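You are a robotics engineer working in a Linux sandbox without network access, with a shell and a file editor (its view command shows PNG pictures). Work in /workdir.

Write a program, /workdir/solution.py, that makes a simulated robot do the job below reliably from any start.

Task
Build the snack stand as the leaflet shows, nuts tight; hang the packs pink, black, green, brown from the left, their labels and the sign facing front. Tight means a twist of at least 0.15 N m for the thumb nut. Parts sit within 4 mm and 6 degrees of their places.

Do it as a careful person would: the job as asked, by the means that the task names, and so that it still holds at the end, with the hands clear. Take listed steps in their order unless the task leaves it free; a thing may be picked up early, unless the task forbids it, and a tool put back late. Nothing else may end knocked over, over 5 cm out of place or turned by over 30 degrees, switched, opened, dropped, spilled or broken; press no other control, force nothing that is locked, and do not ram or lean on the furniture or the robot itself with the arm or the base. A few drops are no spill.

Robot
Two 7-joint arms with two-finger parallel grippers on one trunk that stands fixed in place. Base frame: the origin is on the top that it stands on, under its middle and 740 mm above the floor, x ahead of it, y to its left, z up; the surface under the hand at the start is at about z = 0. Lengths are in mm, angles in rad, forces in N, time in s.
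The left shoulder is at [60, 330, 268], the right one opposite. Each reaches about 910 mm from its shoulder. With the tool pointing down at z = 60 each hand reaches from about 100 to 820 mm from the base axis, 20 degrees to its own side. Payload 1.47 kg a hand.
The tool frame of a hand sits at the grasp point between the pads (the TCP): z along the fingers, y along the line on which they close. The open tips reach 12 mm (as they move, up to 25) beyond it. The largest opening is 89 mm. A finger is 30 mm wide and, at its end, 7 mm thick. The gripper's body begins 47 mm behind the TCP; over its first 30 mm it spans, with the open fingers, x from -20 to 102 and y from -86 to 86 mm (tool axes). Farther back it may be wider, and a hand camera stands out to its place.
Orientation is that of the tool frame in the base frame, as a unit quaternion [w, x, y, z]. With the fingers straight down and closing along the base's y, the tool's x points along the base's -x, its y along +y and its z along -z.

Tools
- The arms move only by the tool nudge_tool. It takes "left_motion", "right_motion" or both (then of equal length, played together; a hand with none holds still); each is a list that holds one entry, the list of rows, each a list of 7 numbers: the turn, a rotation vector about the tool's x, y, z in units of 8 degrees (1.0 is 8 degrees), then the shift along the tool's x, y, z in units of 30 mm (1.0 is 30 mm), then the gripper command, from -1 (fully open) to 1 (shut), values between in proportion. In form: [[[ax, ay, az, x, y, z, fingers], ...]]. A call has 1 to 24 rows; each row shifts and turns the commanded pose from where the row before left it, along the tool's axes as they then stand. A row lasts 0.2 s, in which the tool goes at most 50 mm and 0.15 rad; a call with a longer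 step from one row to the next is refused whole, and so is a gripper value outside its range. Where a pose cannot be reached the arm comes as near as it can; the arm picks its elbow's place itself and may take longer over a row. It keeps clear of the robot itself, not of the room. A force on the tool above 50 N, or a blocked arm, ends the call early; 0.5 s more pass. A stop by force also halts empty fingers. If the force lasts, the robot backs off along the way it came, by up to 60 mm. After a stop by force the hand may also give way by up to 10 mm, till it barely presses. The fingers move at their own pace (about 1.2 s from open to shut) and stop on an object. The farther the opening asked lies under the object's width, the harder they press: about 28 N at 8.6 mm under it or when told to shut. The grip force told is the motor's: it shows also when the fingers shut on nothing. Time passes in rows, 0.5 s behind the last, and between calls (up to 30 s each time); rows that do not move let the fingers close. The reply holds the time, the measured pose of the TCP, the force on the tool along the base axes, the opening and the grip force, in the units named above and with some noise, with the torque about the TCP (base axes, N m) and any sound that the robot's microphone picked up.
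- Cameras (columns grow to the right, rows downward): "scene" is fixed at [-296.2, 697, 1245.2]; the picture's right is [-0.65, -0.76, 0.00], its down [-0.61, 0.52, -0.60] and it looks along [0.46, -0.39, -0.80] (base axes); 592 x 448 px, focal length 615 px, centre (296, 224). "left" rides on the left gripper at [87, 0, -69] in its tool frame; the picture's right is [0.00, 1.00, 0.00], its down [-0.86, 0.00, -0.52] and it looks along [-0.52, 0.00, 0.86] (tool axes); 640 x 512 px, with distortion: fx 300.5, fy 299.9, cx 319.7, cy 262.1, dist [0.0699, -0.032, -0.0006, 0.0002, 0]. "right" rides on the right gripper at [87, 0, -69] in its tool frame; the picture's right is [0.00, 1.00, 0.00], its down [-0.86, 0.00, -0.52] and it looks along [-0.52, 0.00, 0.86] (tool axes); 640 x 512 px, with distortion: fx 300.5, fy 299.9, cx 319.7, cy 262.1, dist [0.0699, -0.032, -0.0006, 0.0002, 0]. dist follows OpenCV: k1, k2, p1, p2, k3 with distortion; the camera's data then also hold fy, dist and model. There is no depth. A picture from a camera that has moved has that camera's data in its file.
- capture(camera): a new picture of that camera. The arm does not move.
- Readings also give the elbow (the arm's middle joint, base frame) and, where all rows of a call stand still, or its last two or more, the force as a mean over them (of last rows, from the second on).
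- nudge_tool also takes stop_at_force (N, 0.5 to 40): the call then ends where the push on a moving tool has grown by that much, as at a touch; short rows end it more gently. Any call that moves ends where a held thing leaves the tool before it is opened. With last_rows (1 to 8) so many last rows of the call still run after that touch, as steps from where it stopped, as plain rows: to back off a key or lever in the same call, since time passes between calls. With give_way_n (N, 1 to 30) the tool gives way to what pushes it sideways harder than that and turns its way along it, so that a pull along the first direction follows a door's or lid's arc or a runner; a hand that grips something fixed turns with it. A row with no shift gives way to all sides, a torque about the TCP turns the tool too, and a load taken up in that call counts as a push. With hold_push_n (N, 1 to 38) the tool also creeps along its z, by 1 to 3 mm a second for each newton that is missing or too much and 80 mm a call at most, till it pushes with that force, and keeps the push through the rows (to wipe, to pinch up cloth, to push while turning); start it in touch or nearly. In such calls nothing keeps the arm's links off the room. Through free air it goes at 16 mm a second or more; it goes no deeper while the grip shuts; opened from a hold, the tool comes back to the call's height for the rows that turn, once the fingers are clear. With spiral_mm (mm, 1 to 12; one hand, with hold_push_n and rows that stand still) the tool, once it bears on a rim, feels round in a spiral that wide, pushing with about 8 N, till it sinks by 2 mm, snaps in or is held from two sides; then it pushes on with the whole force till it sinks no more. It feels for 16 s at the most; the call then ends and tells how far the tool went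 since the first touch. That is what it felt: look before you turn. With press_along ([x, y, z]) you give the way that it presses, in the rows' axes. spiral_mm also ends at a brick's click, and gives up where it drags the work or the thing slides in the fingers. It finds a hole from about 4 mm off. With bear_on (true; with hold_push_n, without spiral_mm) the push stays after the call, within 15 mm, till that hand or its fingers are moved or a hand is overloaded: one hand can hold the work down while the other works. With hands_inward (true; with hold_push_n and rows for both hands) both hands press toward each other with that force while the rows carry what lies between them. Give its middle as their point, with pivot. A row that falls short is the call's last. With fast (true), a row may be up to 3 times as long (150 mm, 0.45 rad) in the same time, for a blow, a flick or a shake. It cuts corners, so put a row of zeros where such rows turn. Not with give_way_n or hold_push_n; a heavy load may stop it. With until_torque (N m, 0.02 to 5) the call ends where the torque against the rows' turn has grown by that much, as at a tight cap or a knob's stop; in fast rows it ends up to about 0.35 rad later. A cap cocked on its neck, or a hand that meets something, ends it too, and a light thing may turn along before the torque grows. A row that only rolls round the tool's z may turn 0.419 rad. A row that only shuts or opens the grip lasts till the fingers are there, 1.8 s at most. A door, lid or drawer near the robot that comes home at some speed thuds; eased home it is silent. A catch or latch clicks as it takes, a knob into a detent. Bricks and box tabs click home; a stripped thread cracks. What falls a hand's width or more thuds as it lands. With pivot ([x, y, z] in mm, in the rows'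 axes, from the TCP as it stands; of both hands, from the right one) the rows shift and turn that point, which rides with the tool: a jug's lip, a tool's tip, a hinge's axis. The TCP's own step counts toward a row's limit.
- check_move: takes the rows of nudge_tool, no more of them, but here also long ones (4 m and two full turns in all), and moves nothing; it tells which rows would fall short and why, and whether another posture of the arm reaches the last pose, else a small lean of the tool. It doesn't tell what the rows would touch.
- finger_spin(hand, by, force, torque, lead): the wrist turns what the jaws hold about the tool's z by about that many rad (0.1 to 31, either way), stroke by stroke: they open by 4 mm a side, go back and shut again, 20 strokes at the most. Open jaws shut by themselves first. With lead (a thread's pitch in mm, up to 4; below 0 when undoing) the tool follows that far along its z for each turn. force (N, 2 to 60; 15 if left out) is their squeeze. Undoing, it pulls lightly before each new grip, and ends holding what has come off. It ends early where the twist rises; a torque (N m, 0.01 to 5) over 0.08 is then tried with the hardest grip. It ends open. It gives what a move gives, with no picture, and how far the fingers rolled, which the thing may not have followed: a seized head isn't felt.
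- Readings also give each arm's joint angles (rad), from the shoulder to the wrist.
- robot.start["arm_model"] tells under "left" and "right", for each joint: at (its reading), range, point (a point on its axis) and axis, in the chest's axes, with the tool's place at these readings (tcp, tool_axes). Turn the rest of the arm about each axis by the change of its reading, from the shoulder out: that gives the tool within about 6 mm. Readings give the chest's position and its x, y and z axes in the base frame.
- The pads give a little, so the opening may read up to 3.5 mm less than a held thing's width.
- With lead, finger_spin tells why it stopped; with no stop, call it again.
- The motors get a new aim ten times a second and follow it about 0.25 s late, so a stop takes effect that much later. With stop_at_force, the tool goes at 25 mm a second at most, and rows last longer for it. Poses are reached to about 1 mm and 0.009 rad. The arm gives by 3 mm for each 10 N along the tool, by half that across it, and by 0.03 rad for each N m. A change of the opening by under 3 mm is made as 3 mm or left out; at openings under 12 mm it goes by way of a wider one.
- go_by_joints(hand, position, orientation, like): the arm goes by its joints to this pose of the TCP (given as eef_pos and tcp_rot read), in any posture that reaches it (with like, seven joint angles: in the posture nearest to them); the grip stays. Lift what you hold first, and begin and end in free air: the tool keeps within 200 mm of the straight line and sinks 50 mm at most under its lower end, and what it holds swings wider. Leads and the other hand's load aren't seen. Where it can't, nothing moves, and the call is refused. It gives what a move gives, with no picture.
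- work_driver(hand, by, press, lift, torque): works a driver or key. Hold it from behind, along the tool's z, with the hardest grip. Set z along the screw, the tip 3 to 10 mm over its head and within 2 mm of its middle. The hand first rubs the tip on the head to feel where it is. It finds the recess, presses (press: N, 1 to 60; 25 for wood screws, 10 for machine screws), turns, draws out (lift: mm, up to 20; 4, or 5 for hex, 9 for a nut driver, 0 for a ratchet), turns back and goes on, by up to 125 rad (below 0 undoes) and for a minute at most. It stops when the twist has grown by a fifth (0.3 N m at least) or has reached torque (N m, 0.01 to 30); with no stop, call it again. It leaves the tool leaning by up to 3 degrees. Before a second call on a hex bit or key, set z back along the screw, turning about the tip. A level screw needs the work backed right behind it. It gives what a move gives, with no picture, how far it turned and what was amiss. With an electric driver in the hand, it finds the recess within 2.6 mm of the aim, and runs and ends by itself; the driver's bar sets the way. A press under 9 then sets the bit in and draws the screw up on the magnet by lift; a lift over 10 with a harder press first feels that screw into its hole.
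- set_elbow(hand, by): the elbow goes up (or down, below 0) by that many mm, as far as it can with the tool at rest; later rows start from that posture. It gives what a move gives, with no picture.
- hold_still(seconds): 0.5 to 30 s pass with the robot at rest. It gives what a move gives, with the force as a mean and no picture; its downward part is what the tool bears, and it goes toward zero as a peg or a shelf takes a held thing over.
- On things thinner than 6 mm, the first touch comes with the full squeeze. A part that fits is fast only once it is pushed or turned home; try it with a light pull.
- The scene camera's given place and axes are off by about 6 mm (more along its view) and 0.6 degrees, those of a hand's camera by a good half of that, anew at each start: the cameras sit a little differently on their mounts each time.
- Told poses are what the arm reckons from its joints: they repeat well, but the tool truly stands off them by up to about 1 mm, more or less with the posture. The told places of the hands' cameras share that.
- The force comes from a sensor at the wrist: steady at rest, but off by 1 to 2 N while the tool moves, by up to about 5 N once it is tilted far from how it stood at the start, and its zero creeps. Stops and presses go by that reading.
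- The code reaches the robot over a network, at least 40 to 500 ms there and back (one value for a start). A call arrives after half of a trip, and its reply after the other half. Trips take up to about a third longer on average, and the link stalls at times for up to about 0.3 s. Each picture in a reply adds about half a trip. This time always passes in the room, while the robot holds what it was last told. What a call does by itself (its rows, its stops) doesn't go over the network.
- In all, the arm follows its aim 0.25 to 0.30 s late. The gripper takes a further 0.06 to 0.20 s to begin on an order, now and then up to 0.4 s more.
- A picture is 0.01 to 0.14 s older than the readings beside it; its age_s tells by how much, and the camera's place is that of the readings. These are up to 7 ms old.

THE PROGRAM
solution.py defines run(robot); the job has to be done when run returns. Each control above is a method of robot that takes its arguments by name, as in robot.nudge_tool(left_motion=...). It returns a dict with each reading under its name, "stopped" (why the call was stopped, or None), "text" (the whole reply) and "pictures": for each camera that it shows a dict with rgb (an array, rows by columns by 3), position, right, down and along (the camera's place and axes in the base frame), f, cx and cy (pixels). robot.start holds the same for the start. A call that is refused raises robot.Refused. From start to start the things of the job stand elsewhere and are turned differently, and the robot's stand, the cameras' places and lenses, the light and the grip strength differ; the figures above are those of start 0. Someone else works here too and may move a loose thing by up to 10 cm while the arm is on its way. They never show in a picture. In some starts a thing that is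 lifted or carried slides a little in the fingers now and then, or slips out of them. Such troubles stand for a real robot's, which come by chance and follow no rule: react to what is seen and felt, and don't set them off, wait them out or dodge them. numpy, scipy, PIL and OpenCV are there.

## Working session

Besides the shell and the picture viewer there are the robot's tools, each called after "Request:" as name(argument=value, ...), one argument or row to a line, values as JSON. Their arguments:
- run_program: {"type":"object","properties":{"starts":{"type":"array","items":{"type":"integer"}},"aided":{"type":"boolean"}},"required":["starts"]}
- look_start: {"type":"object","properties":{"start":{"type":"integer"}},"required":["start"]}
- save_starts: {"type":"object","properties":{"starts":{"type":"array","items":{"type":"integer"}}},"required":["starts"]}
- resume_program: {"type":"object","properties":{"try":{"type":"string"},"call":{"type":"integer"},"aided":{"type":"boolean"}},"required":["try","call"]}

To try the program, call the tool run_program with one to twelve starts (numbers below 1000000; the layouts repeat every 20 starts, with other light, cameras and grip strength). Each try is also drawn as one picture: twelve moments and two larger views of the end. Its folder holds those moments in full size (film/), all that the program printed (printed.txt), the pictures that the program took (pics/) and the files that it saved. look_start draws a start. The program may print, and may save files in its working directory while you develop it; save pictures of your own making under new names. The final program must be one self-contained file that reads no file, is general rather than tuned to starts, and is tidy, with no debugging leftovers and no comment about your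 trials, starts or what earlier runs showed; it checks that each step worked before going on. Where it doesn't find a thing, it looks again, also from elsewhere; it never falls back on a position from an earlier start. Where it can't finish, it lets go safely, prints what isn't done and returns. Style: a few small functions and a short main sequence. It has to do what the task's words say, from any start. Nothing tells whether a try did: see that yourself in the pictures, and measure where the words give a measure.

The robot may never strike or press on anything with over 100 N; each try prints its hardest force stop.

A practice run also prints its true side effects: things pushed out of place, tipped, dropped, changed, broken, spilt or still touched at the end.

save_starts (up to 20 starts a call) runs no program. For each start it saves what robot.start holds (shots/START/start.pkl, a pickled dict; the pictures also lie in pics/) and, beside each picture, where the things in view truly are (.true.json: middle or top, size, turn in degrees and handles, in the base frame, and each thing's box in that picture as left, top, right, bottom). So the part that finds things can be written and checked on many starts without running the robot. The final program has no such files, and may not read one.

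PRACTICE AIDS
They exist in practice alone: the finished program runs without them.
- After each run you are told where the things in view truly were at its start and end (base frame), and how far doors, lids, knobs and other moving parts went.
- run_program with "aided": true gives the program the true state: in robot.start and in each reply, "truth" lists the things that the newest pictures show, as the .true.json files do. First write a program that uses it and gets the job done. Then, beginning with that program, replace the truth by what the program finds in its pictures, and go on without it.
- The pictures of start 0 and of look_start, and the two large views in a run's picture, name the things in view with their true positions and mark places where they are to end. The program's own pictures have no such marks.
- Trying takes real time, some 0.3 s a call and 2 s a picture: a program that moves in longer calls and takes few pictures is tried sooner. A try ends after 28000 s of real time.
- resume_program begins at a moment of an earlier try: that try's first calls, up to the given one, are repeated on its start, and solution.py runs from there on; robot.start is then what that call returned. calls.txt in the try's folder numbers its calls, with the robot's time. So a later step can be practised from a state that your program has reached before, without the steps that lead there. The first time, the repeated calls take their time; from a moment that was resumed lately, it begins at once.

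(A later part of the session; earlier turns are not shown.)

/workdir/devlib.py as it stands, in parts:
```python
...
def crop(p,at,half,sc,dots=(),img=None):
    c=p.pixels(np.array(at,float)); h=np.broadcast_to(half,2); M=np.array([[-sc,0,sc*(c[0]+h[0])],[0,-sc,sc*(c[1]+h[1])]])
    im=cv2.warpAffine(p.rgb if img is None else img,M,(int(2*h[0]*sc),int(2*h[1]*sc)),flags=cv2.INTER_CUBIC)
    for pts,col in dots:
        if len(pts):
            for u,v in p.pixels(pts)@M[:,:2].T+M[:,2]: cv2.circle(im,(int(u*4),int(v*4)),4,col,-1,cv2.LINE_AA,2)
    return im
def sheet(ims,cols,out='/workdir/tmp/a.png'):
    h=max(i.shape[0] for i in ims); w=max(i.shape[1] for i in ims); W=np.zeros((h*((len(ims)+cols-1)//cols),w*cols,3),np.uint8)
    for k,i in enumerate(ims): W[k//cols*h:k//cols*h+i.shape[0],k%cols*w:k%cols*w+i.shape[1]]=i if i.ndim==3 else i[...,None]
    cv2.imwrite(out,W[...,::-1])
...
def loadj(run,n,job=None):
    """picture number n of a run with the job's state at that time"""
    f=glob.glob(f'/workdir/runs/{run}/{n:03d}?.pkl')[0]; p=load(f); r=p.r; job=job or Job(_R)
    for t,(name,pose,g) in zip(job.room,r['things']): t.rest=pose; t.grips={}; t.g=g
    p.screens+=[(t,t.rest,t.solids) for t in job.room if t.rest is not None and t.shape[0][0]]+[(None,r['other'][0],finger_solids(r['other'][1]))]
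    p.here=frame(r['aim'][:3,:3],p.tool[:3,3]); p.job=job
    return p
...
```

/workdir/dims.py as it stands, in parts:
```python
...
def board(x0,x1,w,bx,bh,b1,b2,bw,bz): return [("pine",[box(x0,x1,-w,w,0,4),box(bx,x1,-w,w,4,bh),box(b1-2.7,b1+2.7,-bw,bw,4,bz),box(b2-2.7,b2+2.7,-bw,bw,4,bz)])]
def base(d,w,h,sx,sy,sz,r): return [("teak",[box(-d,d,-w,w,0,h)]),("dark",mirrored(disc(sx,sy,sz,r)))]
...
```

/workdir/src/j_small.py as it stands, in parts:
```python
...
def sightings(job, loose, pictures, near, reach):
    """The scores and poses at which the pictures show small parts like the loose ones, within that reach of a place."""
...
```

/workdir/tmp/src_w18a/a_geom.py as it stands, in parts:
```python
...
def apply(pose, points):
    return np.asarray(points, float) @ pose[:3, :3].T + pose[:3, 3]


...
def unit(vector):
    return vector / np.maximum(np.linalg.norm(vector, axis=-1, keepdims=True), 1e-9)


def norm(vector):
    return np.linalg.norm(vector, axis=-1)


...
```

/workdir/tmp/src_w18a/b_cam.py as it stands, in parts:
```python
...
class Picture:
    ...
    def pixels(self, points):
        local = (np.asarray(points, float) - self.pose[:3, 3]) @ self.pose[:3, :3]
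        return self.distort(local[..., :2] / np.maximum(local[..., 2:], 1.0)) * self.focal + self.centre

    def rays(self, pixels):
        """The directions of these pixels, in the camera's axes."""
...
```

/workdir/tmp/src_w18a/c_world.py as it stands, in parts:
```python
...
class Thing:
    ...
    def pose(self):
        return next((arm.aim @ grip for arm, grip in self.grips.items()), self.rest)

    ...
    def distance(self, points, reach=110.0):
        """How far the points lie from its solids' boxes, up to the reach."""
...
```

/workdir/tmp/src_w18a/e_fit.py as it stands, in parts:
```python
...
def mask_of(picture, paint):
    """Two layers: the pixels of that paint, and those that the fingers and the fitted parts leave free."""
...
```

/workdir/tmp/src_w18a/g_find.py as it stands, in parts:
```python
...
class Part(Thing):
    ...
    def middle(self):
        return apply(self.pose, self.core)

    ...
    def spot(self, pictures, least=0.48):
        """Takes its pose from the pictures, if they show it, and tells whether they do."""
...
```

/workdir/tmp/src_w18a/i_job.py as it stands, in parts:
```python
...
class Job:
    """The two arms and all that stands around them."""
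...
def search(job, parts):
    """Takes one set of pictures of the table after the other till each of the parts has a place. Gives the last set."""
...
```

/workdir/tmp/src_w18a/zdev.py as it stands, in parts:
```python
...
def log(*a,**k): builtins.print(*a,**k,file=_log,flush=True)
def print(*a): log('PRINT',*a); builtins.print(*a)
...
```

View /workdir/tmp/a.png

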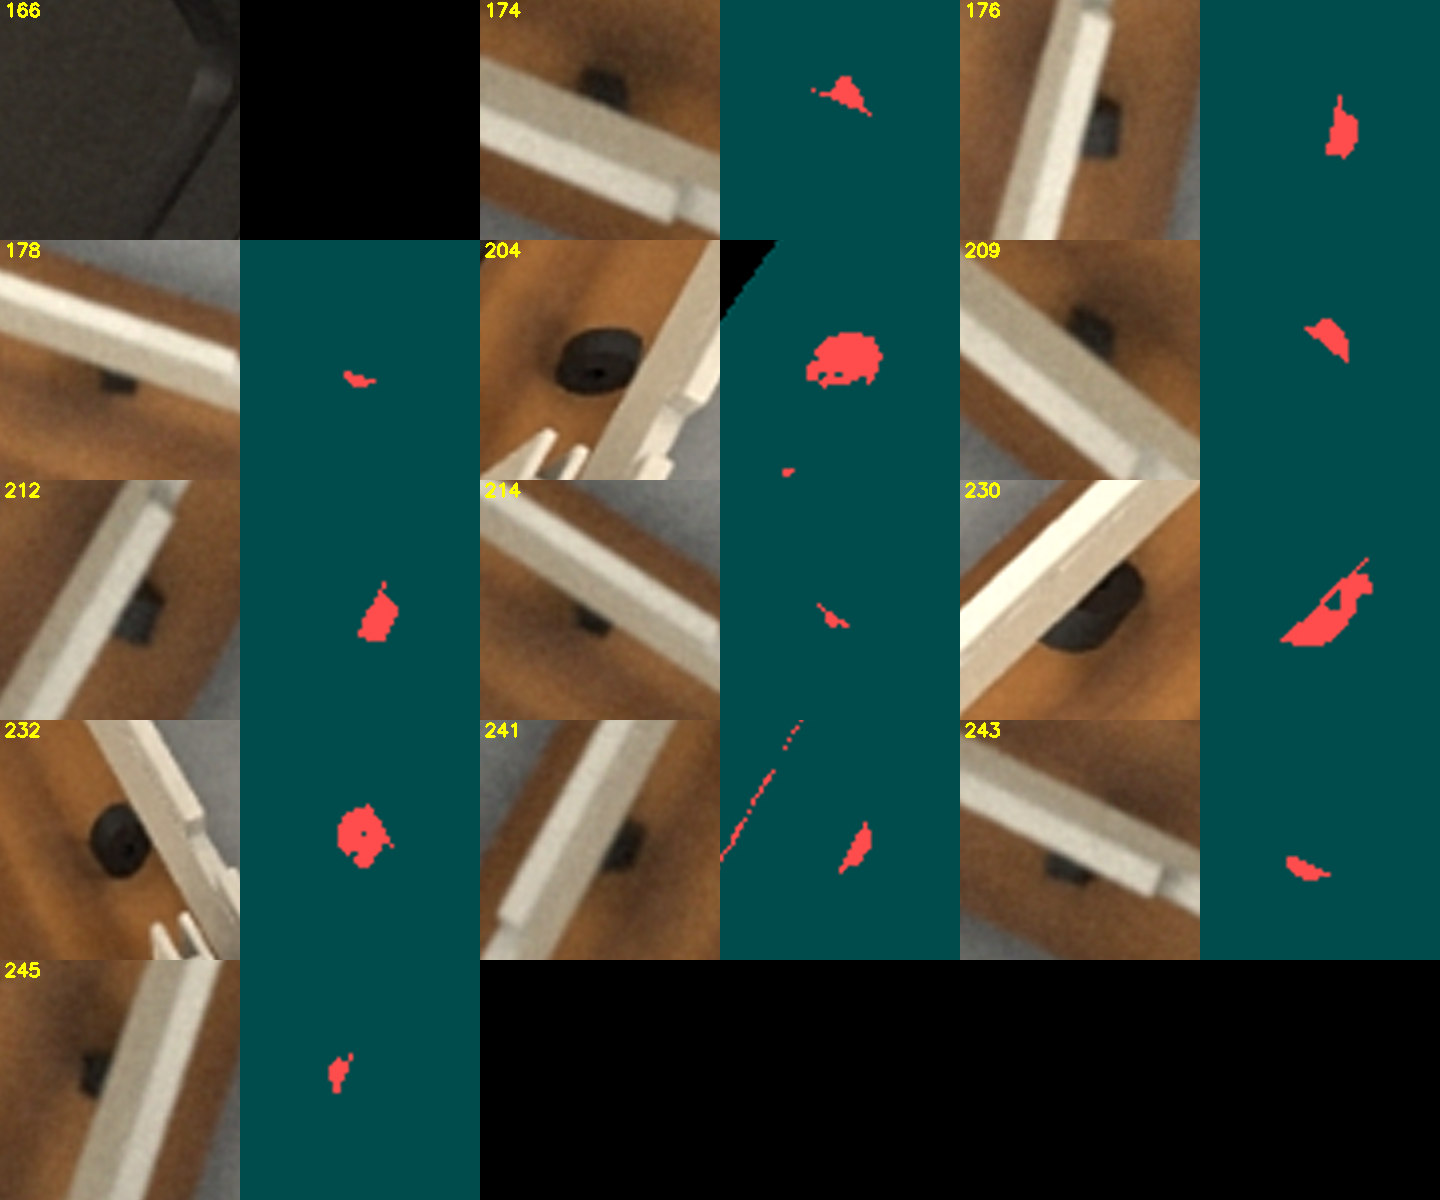

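```bash
cd /workdir && cat > tmp/t2.py <<'EOF'
from devlib import *
import re
def sets(run,first_only=False):
    L=open(f'runs/{run}/log.txt').read().split('\n'); cur=[]; out=[]
    for l in L:
        if m:=re.search(r'#(\d+) picture',l): cur.append(int(m.group(1)))
        elif '* round up' in l or '-- step' in l:
            if len(cur)>=6: out.append(cur[:8])
            cur=[]
    return out[:1] if first_only else out
def test(run,ns,heights):
    job=Job(_R); P=[loadj(run,n,job) for n in ns]; P=[p for p in P if p.opening>60]
    for k,t in enumerate([job.base,job.board,job.rail,job.sign,job.leaflet]):
        if t.rest is None: t.spot(P)
    if job.leaflet.rest is None or job.board.rest is None: return None
    for p in job.parts: p.fitted=p.rest is not None and p.middle[2]>90 and p not in job.packs and (p not in job.posts or job.board.distance(p.rest[:3,3])>20)
    tr={}
    for p in P:
        T=p.r.get('truth') or []; T=T['things'] if isinstance(T,dict) else T
        for t in T:
            if 'nut' in t['name'] and t['centre'][2]<100: tr[tuple(t['centre'])]=1
    out=[]
    for h in heights:
        for n in job.nuts:
            n.heights=h
            if not n.fitted: n.rest=None
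        t0=time.time(); loose=[n for n in job.nuts if not n.fitted]
        if not loose: return None
        found=sorted(sightings(job,loose,P,np.zeros(3),np.inf),key=lambda e:-e[0])
        mids=[apply(p,loose[0].core) for _,p in found]
        hit=[max([round(s,2) for (s,_),m in zip(found,mids) if norm((m-t)[:2])<14],default=0) for t in tr]
        ph=max([round(s,2) for (s,_),m in zip(found,mids) if all(norm((m-t)[:2])>=14 for t in tr)],default=0)
        out.append(f'{hit} ph{ph} {time.time()-t0:.0f}s')
    print(run,ns[0],list(tr),*out,sep=' | ',flush=True)
from devlib import _R
for run in sys.argv[1:]:
    for ns in sets(run)[:4]: test(run,ns,([12],[12,32]))
EOF
(timeout 500 ./py tmp/t2.py 057_start118 057_start101 057_start102 057_start104 057_start105 > tmp/o1.txt 2>&1 & timeout 500 ./py tmp/t2.py 057_start107 057_start109 057_start111 057_start114 057_start119 > tmp/o2.txt 2>&1; wait; cat tmp/o1.txt tmp/o2.txt | sed 's/np.float64//g; s/\.0\b//g')
```

```text
057_start118 | 24 | [(374, 290, 8), (188, 191, 10)] | [(0.81), (0.75)] ph0.39 40s | [(0.81), (0.75)] ph0.35 30s
057_start118 | 52 | [] | [] ph0 0s | [] ph0 0s
057_start118 | 78 | [] | [] ph0 0s | [] ph0 0s
057_start101 | 3 | [(192, 308, 10), (196, 244, 10)] | [(0.74), (0.68)] ph0.56 42s | [(0.74), (0.68)] ph0.55 58s
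057_start101 | 24 | [(192, 308, 10), (196, 244, 10)] | [(0.74), (0.73)] ph0.4 22s | [(0.74), (0.73)] ph0.39 27s
057_start101 | 51 | [] | [] ph0 0s | [] ph0 0s
057_start101 | 74 | [(192, 308, 10), (196, 244, 10)] | [0, 0] ph0.41 2s | [0, 0] ph0.45 3s
057_start102 | 27 | [(294, 180, 10), (235, 143, 10)] | [(0.75), (0.72)] ph0.32 19s | [(0.74), (0.74)] ph0.33 25s
057_start102 | 55 | [] | [] ph0 0s | [] ph0 0s
057_start102 | 106 | [] | [] ph0 0s | [] ph0 0s
057_start104 | 27 | [(239, 318, 10), (249, 222, 10)] | [(0.73), (0.74)] ph0.53 29s | [(0.75), (0.75)] ph0.55 51s
057_start104 | 58 | [] | [] ph0 0s | [] ph0 0s
057_start104 | 84 | [] | [] ph0 0s | [] ph0 0s
057_start105 | 24 | [(185, 357, 10), (185, 293, 10)] | [(0.74), (0.73)] ph0.5 38s | [(0.75), (0.76)] ph0.46 46s
057_start105 | 50 | [] | [] ph0 0s | [] ph0 0s
057_start105 | 76 | [] | [] ph0 0s | [] ph0 0s
057_start107 | 3 | [(182, 389, 10), (179, 249, 8)] | [(0.52), (0.62)] ph0.51 41s | [(0.53), (0.64)] ph0.54 48s
057_start107 | 24 | [(182, 389, 10), (179, 249, 8)] | [(0.77), (0.76)] ph0.44 25s | [(0.78), (0.77)] ph0.4 41s
057_start107 | 51 | [] | [] ph0 0s | [] ph0 0s
057_start107 | 77 | [] | [] ph0 0s | [] ph0 0s
057_start109 | 24 | [(190, 392, 8), (226, 254, 8)] | [(0.76), (0.78)] ph0.45 39s | [(0.78), (0.77)] ph0.47 40s
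057_start109 | 52 | [] | [] ph0 0s | [] ph0 0s
057_start109 | 78 | [] | [] ph0 0s | [] ph0 0s
057_start111 | 3 | [(184, 283, 10), (188, 219, 10)] | [(0.6), (0.57)] ph0.61 39s | [(0.59), (0.54)] ph0.61 49s
057_start111 | 24 | [(184, 283, 10), (188, 219, 10)] | [(0.72), (0.68)] ph0.4 26s | [(0.73), (0.69)] ph0.42 30s
057_start111 | 51 | [] | [] ph0 0s | [] ph0 0s
057_start111 | 78 | [] | [] ph0 0s | [] ph0 0s
057_start114 | 24 | [(185, 307, 10), (185, 243, 10)] | [(0.73), (0.72)] ph0.44 27s | [(0.73), (0.72)] ph0.38 30s
057_start114 | 53 | [] | [] ph0 0s | [] ph0 0s
057_start114 | 76 | [(185, 307, 10), (185, 243, 10)] | [(0.53), (0.68)] ph0.23 4s | [0, (0.71)] ph0.49 3s
Traceback (most recent call last):
  File "/workdir/tmp/t2.py", line 37, in <module>
    for ns in sets(run)[:4]: test(run,ns,([12],[12,32]))
                             ~~~~^^^^^^^^^^^^^^^^^^^^^^^
  File "/workdir/tmp/t2.py", line 29, in test
    found=sorted(sightings(job,loose,P,np.zeros(3),np.inf),key=lambda e:-e[0])
                 ~~~~~~~~~^^^^^^^^^^^^^^^^^^^^^^^^^^^^^^^^
  File "/workdir/src/j_small.py", line 25, in sightings
    if ground.distance(seeds[-1] + top * Z) < 8]
       ~~~~~~~~~~~~~~~^^^^^^^^^^^^^^^^^^^^^
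  File "/workdir/src/c_world.py", line 120, in distance
    local = (self.pose[:3, :3].T @ (points.reshape(-1, 3) - self.pose[:3, 3]).T).astype(np.float32)
             ~~~~~~~~~^^^^^^^^
TypeError: 'NoneType' object is not subscriptable
```

```bash
cd /workdir && sed -i 's/for ns in sets(run)\[:4\]/for ns in sets(run)[:3]/; s/L=open(f.runs\/{run}\/log.txt.).read().split(.\\n.); cur=\[\]; out=\[\]/L=open(f"runs\/{run}\/log.txt").read(); L=L[L.index("DROP thumb"):].split("\\n"); cur=[]; out=[]/; s/if job.leaflet.rest is None or/if job.base.rest is None or job.leaflet.rest is None or/' tmp/t2.py && (timeout 500 ./py tmp/t2.py 057_start118 057_start101 057_start102  > tmp/o1.txt 2>&1 & timeout 500 ./py tmp/t2.py 057_start107 057_start109 057_start104 057_start105 > tmp/o2.txt 2>&1; wait; cat tmp/o1.txt tmp/o2.txt | sed 's/np.float64//g; s/\.0\b//g')
```

```text
057_start118 | 200 | [(222, -189, 35)] | [(0.4)] ph0.67 60s | [(0.68)] ph0.6 66s
057_start118 | 230 | [(222, -189, 35)] | [(0.43)] ph0.59 55s | [(0.61)] ph0.6 67s
Traceback (most recent call last):
  File "/workdir/tmp/t2.py", line 37, in <module>
    for ns in sets(run)[:3]: test(run,ns,([12],[12,32]))
              ~~~~^^^^^
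  File "/workdir/tmp/t2.py", line 4, in sets
    L=open(f"runs/{run}/log.txt").read(); L=L[L.index("DROP thumb"):].split("\n"); cur=[]; out=[]
                                              ~~~~~~~^^^^^^^^^^^^^^
ValueError: substring not found
057_start107 | 179 | [(240, 39, 28)] | [(0.66)] ph0.6 69s | [(0.71)] ph0.61 65s
057_start107 | 218 | [(240, 39, 28)] | [(0.66)] ph0.61 56s | [(0.63)] ph0.62 66s
057_start109 | 187 | [(389, 10, 11)] | [(0.86)] ph0.65 55s | [(0.85)] ph0.65 62s
```

```bash
cd /workdir && cat > tmp/t1.py <<'EOF'
from devlib import *
import re
run='057_start118'; L=open(f'runs/{run}/log.txt').read().split('\n'); ims=[]
for a,b,at in ((249,282,(242,407,9)),(319,337,(181,502,3)),(415,437,(202,445,18))):
    ns=[int(m.group(1)) for l in L[a:b] if (m:=re.search(r'#(\d+) picture',l))]
    P=[loadj(run,n) for n in ns]; at=np.array(at,float); k=0
    for n,p in zip(ns,P):
        px=p.pixels(at)
        if (np.abs(px-(320,256))<(315,250)).all() and k<3:
            im=crop(p,at,60,2,[(at[None],(0,255,255))]); m=crop(p,at,60,2,img=(np.dstack([mask_of(p,'dark')[...,0],mask_of(p,'dark')[...,1]*0.3,mask_of(p,'dark')[...,1]*0.3])*255).astype(np.uint8))
            cv2.putText(im,str(n),(4,16),0,0.6,(255,255,0),2); ims+= [im,m]; k+=1
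    ims+=[np.zeros((240,240,3),np.uint8)]*(6-2*k)
sheet(ims,6)
EOF
./py tmp/t1.py; cat src/b_cam.py | sed -n 1,110p
```

```text
# ---------------------------------------------------------------- pictures

MOUNT = frame(Rotation.from_euler("ZXY", [90, -31.12, 0], degrees=True).as_matrix(), (86.7, 0, -69.2))


def tip_reach(opening):
    """How far the fingertips lie beyond the TCP."""
    return np.sqrt(55 ** 2 - (opening / 2 - 8.9) ** 2) - 30


class Picture:
    """A picture of a hand camera, with the lens and the place of the hand."""

    def __init__(self, data, tcp, opening, mount, screens=()):
        self.rgb = np.ascontiguousarray(data["rgb"], np.uint8)
        left, _, right = np.linalg.svd(np.c_[data["right"], data["down"], data["along"]])
        self.tool = frame(left @ right @ MOUNT[:3, :3].T, tcp)
        self.pose = self.tool @ mount
        self.opening = opening
        self.focal = np.array([data["f"], data.get("fy", data["f"])])
        self.centre = np.array([data["cx"], data["cy"]])
        self.dist = np.array(data.get("dist", np.zeros(5)), float)
        some = self.rgb.reshape(-1, 3)[::7].astype(np.float32)
        grey = some[(np.ptp(some, axis=1) < 0.3 * some.max(1)) & (np.abs(some.max(1) - 142) < 73)]
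        self.even = self.rgb / (np.median(grey, 0) if len(grey) > 500 else np.float32(135))
        self.masks, self.screens = {}, [(None, self.tool, finger_solids(opening)), *screens]

    def distort(self, plane):
        k1, k2, p1, p2, k3 = self.dist
        x, y = plane[..., 0], plane[..., 1]
        r2 = np.minimum(x * x + y * y, 2.2)
        gain = 1 + r2 * (k1 + r2 * (k2 + r2 * k3))
        return np.stack([x * gain + 2 * p1 * x * y + p2 * (r2 + 2 * x * x),
                         y * gain + p1 * (r2 + 2 * y * y) + 2 * p2 * x * y], -1)

    def pixels(self, points):
        local = (np.asarray(points, float) - self.pose[:3, 3]) @ self.pose[:3, :3]
        return self.distort(local[..., :2] / np.maximum(local[..., 2:], 1.0)) * self.focal + self.centre

    def rays(self, pixels):
        """The directions of these pixels, in the camera's axes."""
        seen = (np.asarray(pixels, float) - self.centre) / self.focal
        plane = seen.copy()
        for _ in range(6):
            plane += seen - self.distort(plane)
        return unit(np.concatenate([plane, np.ones_like(plane[..., :1])], -1))


def sample(image, pixels):
    """The image's values (last axis: its channels) between its pixels."""
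    spots = np.asarray(pixels, np.float32).reshape(len(pixels), -1, 2)
    values = cv2.remap(image, spots, None, cv2.INTER_LINEAR, borderMode=cv2.BORDER_REPLICATE)
    return values.reshape(*np.shape(pixels)[:-1], -1)


def find_edges(image, pixels, normals, reach, tint=None):
    """Where the tint (or any colour) changes most steeply along each normal: the offsets (px) and the steps' heights."""
    offsets = np.arange(-reach - 1.5, reach + 1.51, 0.5)
    along = normals[:, ::-1] * [-1, 1]
    profile = sum(sample(image, (pixels + side * along)[:, None] + offsets[:, None] * normals[:, None])
                  for side in (-1, 0, 1)) / 3
    slope = (profile[:, :-4] + profile[:, 1:-3] - profile[:, 3:-1] - profile[:, 4:]) / 1.3
    slope = 2.5 * norm(slope) if tint is None else slope @ np.asarray(tint, float)
    offsets, rows = offsets[2:-2], np.arange(len(pixels))
    best = (np.tanh(slope) * np.exp(-0.5 * (offsets / reach) ** 2)).argmax(1)
    for _ in range(3):
        best = np.clip(best, 1, len(offsets) - 2)
        before, peak, after = (slope[rows, best + step] for step in (-1, 0, 1))
        found = offsets[best] + 0.5 * np.clip(0.5 * (before - after) / np.minimum(before - 2 * peak + after, -1e-6), -1, 1)
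        best = best + np.argmax([before, peak, after], 0) - 1
    return found, peak


# ---------------------------------------------------------------- calibration of a hand camera

FINGER_EDGES = (  # from, to (x, y from the pad, z from the tip), outward, number of points
    ((15.5, 3, -1.9), (15.4, 6, -1.8), Z, 4),
    ((16.4, 6.3, -1.9), (16.6, 6.4, -17.8), Y, 10),
    ((8.5, 13.3, -18.2), (8.4, 13.55, -38.5), Y, 12),
    ((11.3, 0.73, -0.8), (-11.7, 0.63, -1.2), -Y, 10),
    ((-13.9, 0.64, -4), (-14.3, 0.6, -34.1), -Y, 12),
)


def finger_outline(picture):
    """Points on the fingers' outline (base frame) with their normals in the picture."""
    points, normals = [], []
    for start, end, outward, count in FINGER_EDGES:
        for mirror in ((1, 1, 1), (1, -1, 1)):
            line = (np.linspace(start, end, count) + (0, picture.opening / 2, tip_reach(picture.opening))) * mirror
            pixels = picture.pixels(apply(picture.tool, line))
            normal = unit(pixels[-1] - pixels[0])[::-1] * [-1, 1]
            away = picture.pixels(apply(picture.tool, line[0] + outward * mirror)) - pixels[0]
            points.append(apply(picture.tool, line))
            normals.append(np.tile(normal * np.sign(normal @ away), (count, 1)))
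    return np.vstack(points), np.vstack(normals)


def shared_spots(pictures):
    """Rays (camera axes) to spots that two of the pictures share: first, second, ray, ray."""
    sift, found, pairs = cv2.SIFT_create(2000, contrastThreshold=0.02, enable_precise_upscale=True), [], []
    for picture in pictures:
        spots, codes = sift.detectAndCompute(cv2.cvtColor(picture.rgb, cv2.COLOR_RGB2GRAY), None)
        found.append((picture.rays([spot.pt for spot in spots]), codes))
    for i, j in itertools.combinations(range(len(pictures)), 2):
        one, two = pictures[i].pose, pictures[j].pose
        for best, second in cv2.BFMatcher().knnMatch(found[i][1], found[j][1], 2):
            if best.distance < 0.7 * second.distance:
```

View /workdir/tmp/a.png

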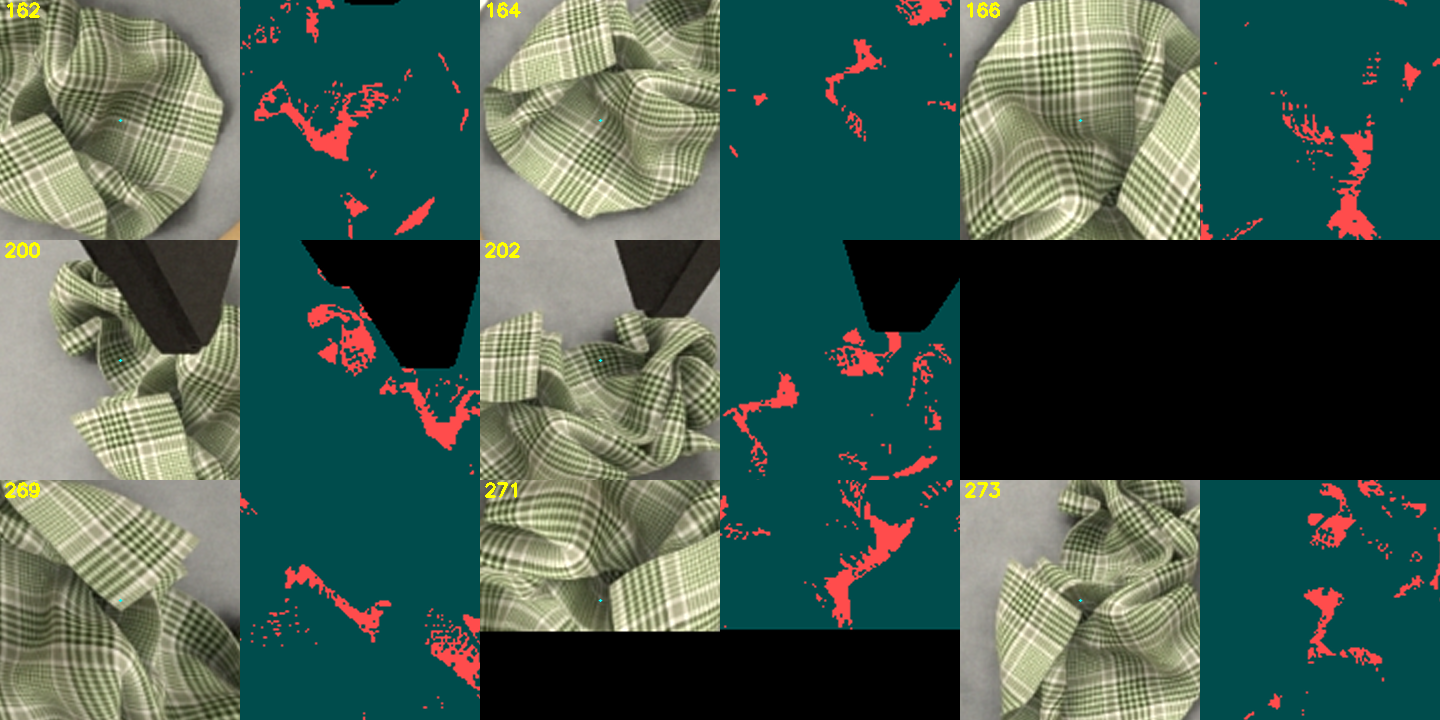

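```bash
cd /workdir && cat > tmp/t3.py <<'EOF'
from devlib import *
import devlib as D, re
from devlib import _R
def sets(run):
    L=open(f'runs/{run}/log.txt').read().split('\n'); cur=[]; out=[]; step=0
    for l in L:
        if m:=re.search(r'#(\d+) picture',l): cur.append(int(m.group(1)))
        elif 'PRINT' in l or '* plan' in l or '-- step' in l:
            cur=[]
            if '-- step' in l: step=int(l.split()[2])
        elif '* round up' in l:
            if cur and step<5 and 'nut' in l: out.append(cur[:8] if len(cur)>=6 else cur[-3:])
            cur=[]
    return out
_p=painted
def test(run,ns):
    job=Job(_R); P=[loadj(run,n,job) for n in ns]
    if len(ns)>3: P=[p for p in P if p.opening>60]
    for t in [job.base,job.board,job.rail,job.sign,job.leaflet]:
        if t.rest is None: t.spot(P)
    if job.base.rest is None or job.leaflet.rest is None or job.board.rest is None: return None
    for p in job.parts: p.fitted=p.rest is not None and p.middle[2]>90 and p not in job.packs and (p not in job.posts or job.board.distance(p.rest[:3,3])>20) and p is not job.nuts[1]
    tr={}
    for p in P:
        T=p.r.get('truth') or []; T=T['things'] if isinstance(T,dict) else T
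        for t in T:
            if 'nut' in t['name'] and t['centre'][2]<100: tr[tuple(t['centre'])]=1
    for n in job.nuts:
        n.heights=[12,32]
        if not n.fitted: n.rest=None
    loose=[n for n in job.nuts if not n.fitted]
    near,reach=(np.zeros(3),np.inf) if len(ns)>3 else (P[0].pose[:3,3]+230*unit(P[0].rays(np.array([320,262-80.]))@P[0].pose[:3,:3].T),75)
    D.painted=lambda *a:1
    found=sorted(sightings(job,loose,P,near,reach),key=lambda e:-e[0])
    mids=[apply(p,loose[0].core) for _,p in found]; R=[(round(float(s),2),round(float(_p(loose[0],p,P)),2)) for s,p in found]
    hit=[max([r for r,m in zip(R,mids) if norm((m-t)[:2])<14],default=0) for t in tr]
    ph=sorted([r for r,m in zip(R,mids) if all(norm((m-t)[:2])>=20 for t in tr)],key=lambda r:-r[0]*min(1,0.3+r[1]))[:3]
    print(run[-3:],ns[0],len(ns),'T',hit,'PH',ph,flush=True)
for run in sys.argv[1:]:
    S=sets(run)
    for ns in [s for s in S if len(s)>3][:2]+[s for s in S if len(s)<=3][:5]: test(run,ns)
EOF
(timeout 560 ./py tmp/t3.py 057_start118 057_start101 057_start102 057_start111 057_start114 > tmp/o1.txt 2>&1 & timeout 560 ./py tmp/t3.py 057_start107 057_start109 057_start104 057_start105 057_start119 > tmp/o2.txt 2>&1; wait; cat tmp/o1.txt tmp/o2.txt)
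```

```text
118 162 6 T [0] PH [(0.66, 0.48), (0.61, 0.54), (0.6, 0.55)]
118 101 3 T [0, (0.92, 1.0)] PH [(0.28, 0.04)]
118 135 3 T [(0.89, 0.95)] PH []
118 186 3 T [0] PH [(0.49, 0.29), (0.51, 0.25), (0.44, 0.28)]
118 195 2 T [0] PH [(0.52, 0.49), (0.51, 0.21), (0.43, 0.2)]
118 217 3 T [0] PH [(0.48, 0.38), (0.44, 0.4), (0.44, 0.24)]
101 3 8 T [(0.74, 0.6), (0.68, 0.93)] PH [(0.48, 0.79), (0.46, 0.78), (0.45, 0.7)]
101 152 6 T [(0.82, 0.76)] PH [(0.55, 0.71), (0.53, 0.97), (0.48, 0.66)]
101 109 3 T [(0.9, 0.96), (0.89, 0.96)] PH [(0.37, 0.36)]
101 134 3 T [(0.87, 1.0)] PH []
101 176 3 T [(0.89, 0.99)] PH [(0.21, 0.38), (0.23, 0.18)]
102 189 6 T [(0.66, 0.9)] PH [(0.57, 0.8), (0.52, 0.92), (0.62, 0.25)]
102 130 3 T [(0.82, 0.97), (0.92, 1.0)] PH []
102 164 3 T [(0.88, 1.0)] PH []
102 219 3 T [(0.93, 1.0)] PH []
102 279 3 T [(0.93, 1.0)] PH []
102 330 3 T [(0.91, 1.0)] PH []
111 3 8 T [(0.59, 0.72), (0.54, 0.91)] PH [(0.61, 0.59), (0.58, 0.62), (0.55, 0.66)]
111 146 6 T [(0.68, 0.94)] PH [(0.72, 0.79), (0.68, 0.77), (0.69, 0.5)]
111 101 2 T [(0.82, 0.95), (0.82, 1.0)] PH [(0.25, 0.04), (0.24, 0.05)]
111 122 3 T [(0.84, 1.0)] PH [(0.28, 0.06), (0.2, 0.0)]
111 172 3 T [(0.77, 1.0)] PH [(0.3, 0.26)]
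111 353 3 T [(0.73, 0.92)] PH [(0.37, 0.1)]
111 564 3 T [(0.74, 0.92)] PH [(0.4, 0.07), (0.26, 0.21)]
107 3 8 T [(0.71, 0.24), (0.64, 0.91)] PH [(0.54, 0.83), (0.5, 0.59), (0.43, 0.81)]
107 144 6 T [(0.67, 0.59)] PH [(0.65, 0.47), (0.48, 0.7), (0.39, 0.63)]
107 100 2 T [0, (0.85, 1.0)] PH [(0.28, 0.17), (0.29, 0.08), (0.25, 0.06)]
107 123 2 T [(0.9, 1.0)] PH [(0.49, 0.19), (0.4, 0.11), (0.27, 0.15)]
107 168 3 T [(0.87, 0.85)] PH [(0.22, 0.05)]
107 203 3 T [0] PH [(0.5, 0.18), (0.48, 0.13), (0.42, 0.18)]
107 211 3 T [0] PH [(0.48, 0.18), (0.46, 0.2), (0.47, 0.18)]
109 148 6 T [(0.83, 0.98)] PH [(0.63, 0.52), (0.66, 0.43), (0.43, 0.7)]
109 102 3 T [0, (0.88, 1.0)] PH [(0.37, 0.06), (0.36, 0.0)]
109 127 2 T [(0.85, 1.0)] PH [(0.54, 0.22), (0.37, 0.16)]
109 172 3 T [(0.9, 0.82)] PH []
109 222 3 T [(0.91, 0.81)] PH []
109 479 3 T [(0.82, 0.89)] PH [(0.45, 0.14)]
104 158 6 T [(0.86, 0.85)] PH [(0.63, 0.47), (0.48, 0.76), (0.41, 1.0)]
104 107 3 T [(0.92, 1.0), 0] PH [(0.41, 0.28), (0.38, 0.31), (0.36, 0.28)]
104 130 3 T [(0.89, 1.0)] PH []
104 182 3 T [0] PH []
105 148 6 T [(0.87, 0.9)] PH [(0.62, 0.65), (0.61, 0.63), (0.63, 0.6)]
105 100 2 T [(0.9, 0.58), (0.9, 0.91)] PH [(0.23, 0.16), (0.29, 0.0)]
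105 123 2 T [(0.89, 1.0)] PH [(0.22, 0.29), (0.22, 0.16), (0.23, 0.12)]
105 172 3 T [(0.92, 0.9)] PH [(0.29, 0.0)]
105 220 3 T [(0.91, 1.0)] PH []
105 270 3 T [(0.9, 0.89)] PH []
119 181 6 T [(0.77, 0.8)] PH [(0.64, 0.5), (0.48, 0.77), (0.45, 0.79)]
119 107 3 T [0, (0.92, 1.0)] PH [(0.25, 0.17), (0.22, 0.15)]
119 157 3 T [(0.91, 1.0)] PH [(0.34, 0.28), (0.33, 0.22), (0.3, 0.2)]
119 207 3 T [(0.85, 0.93)] PH []
```

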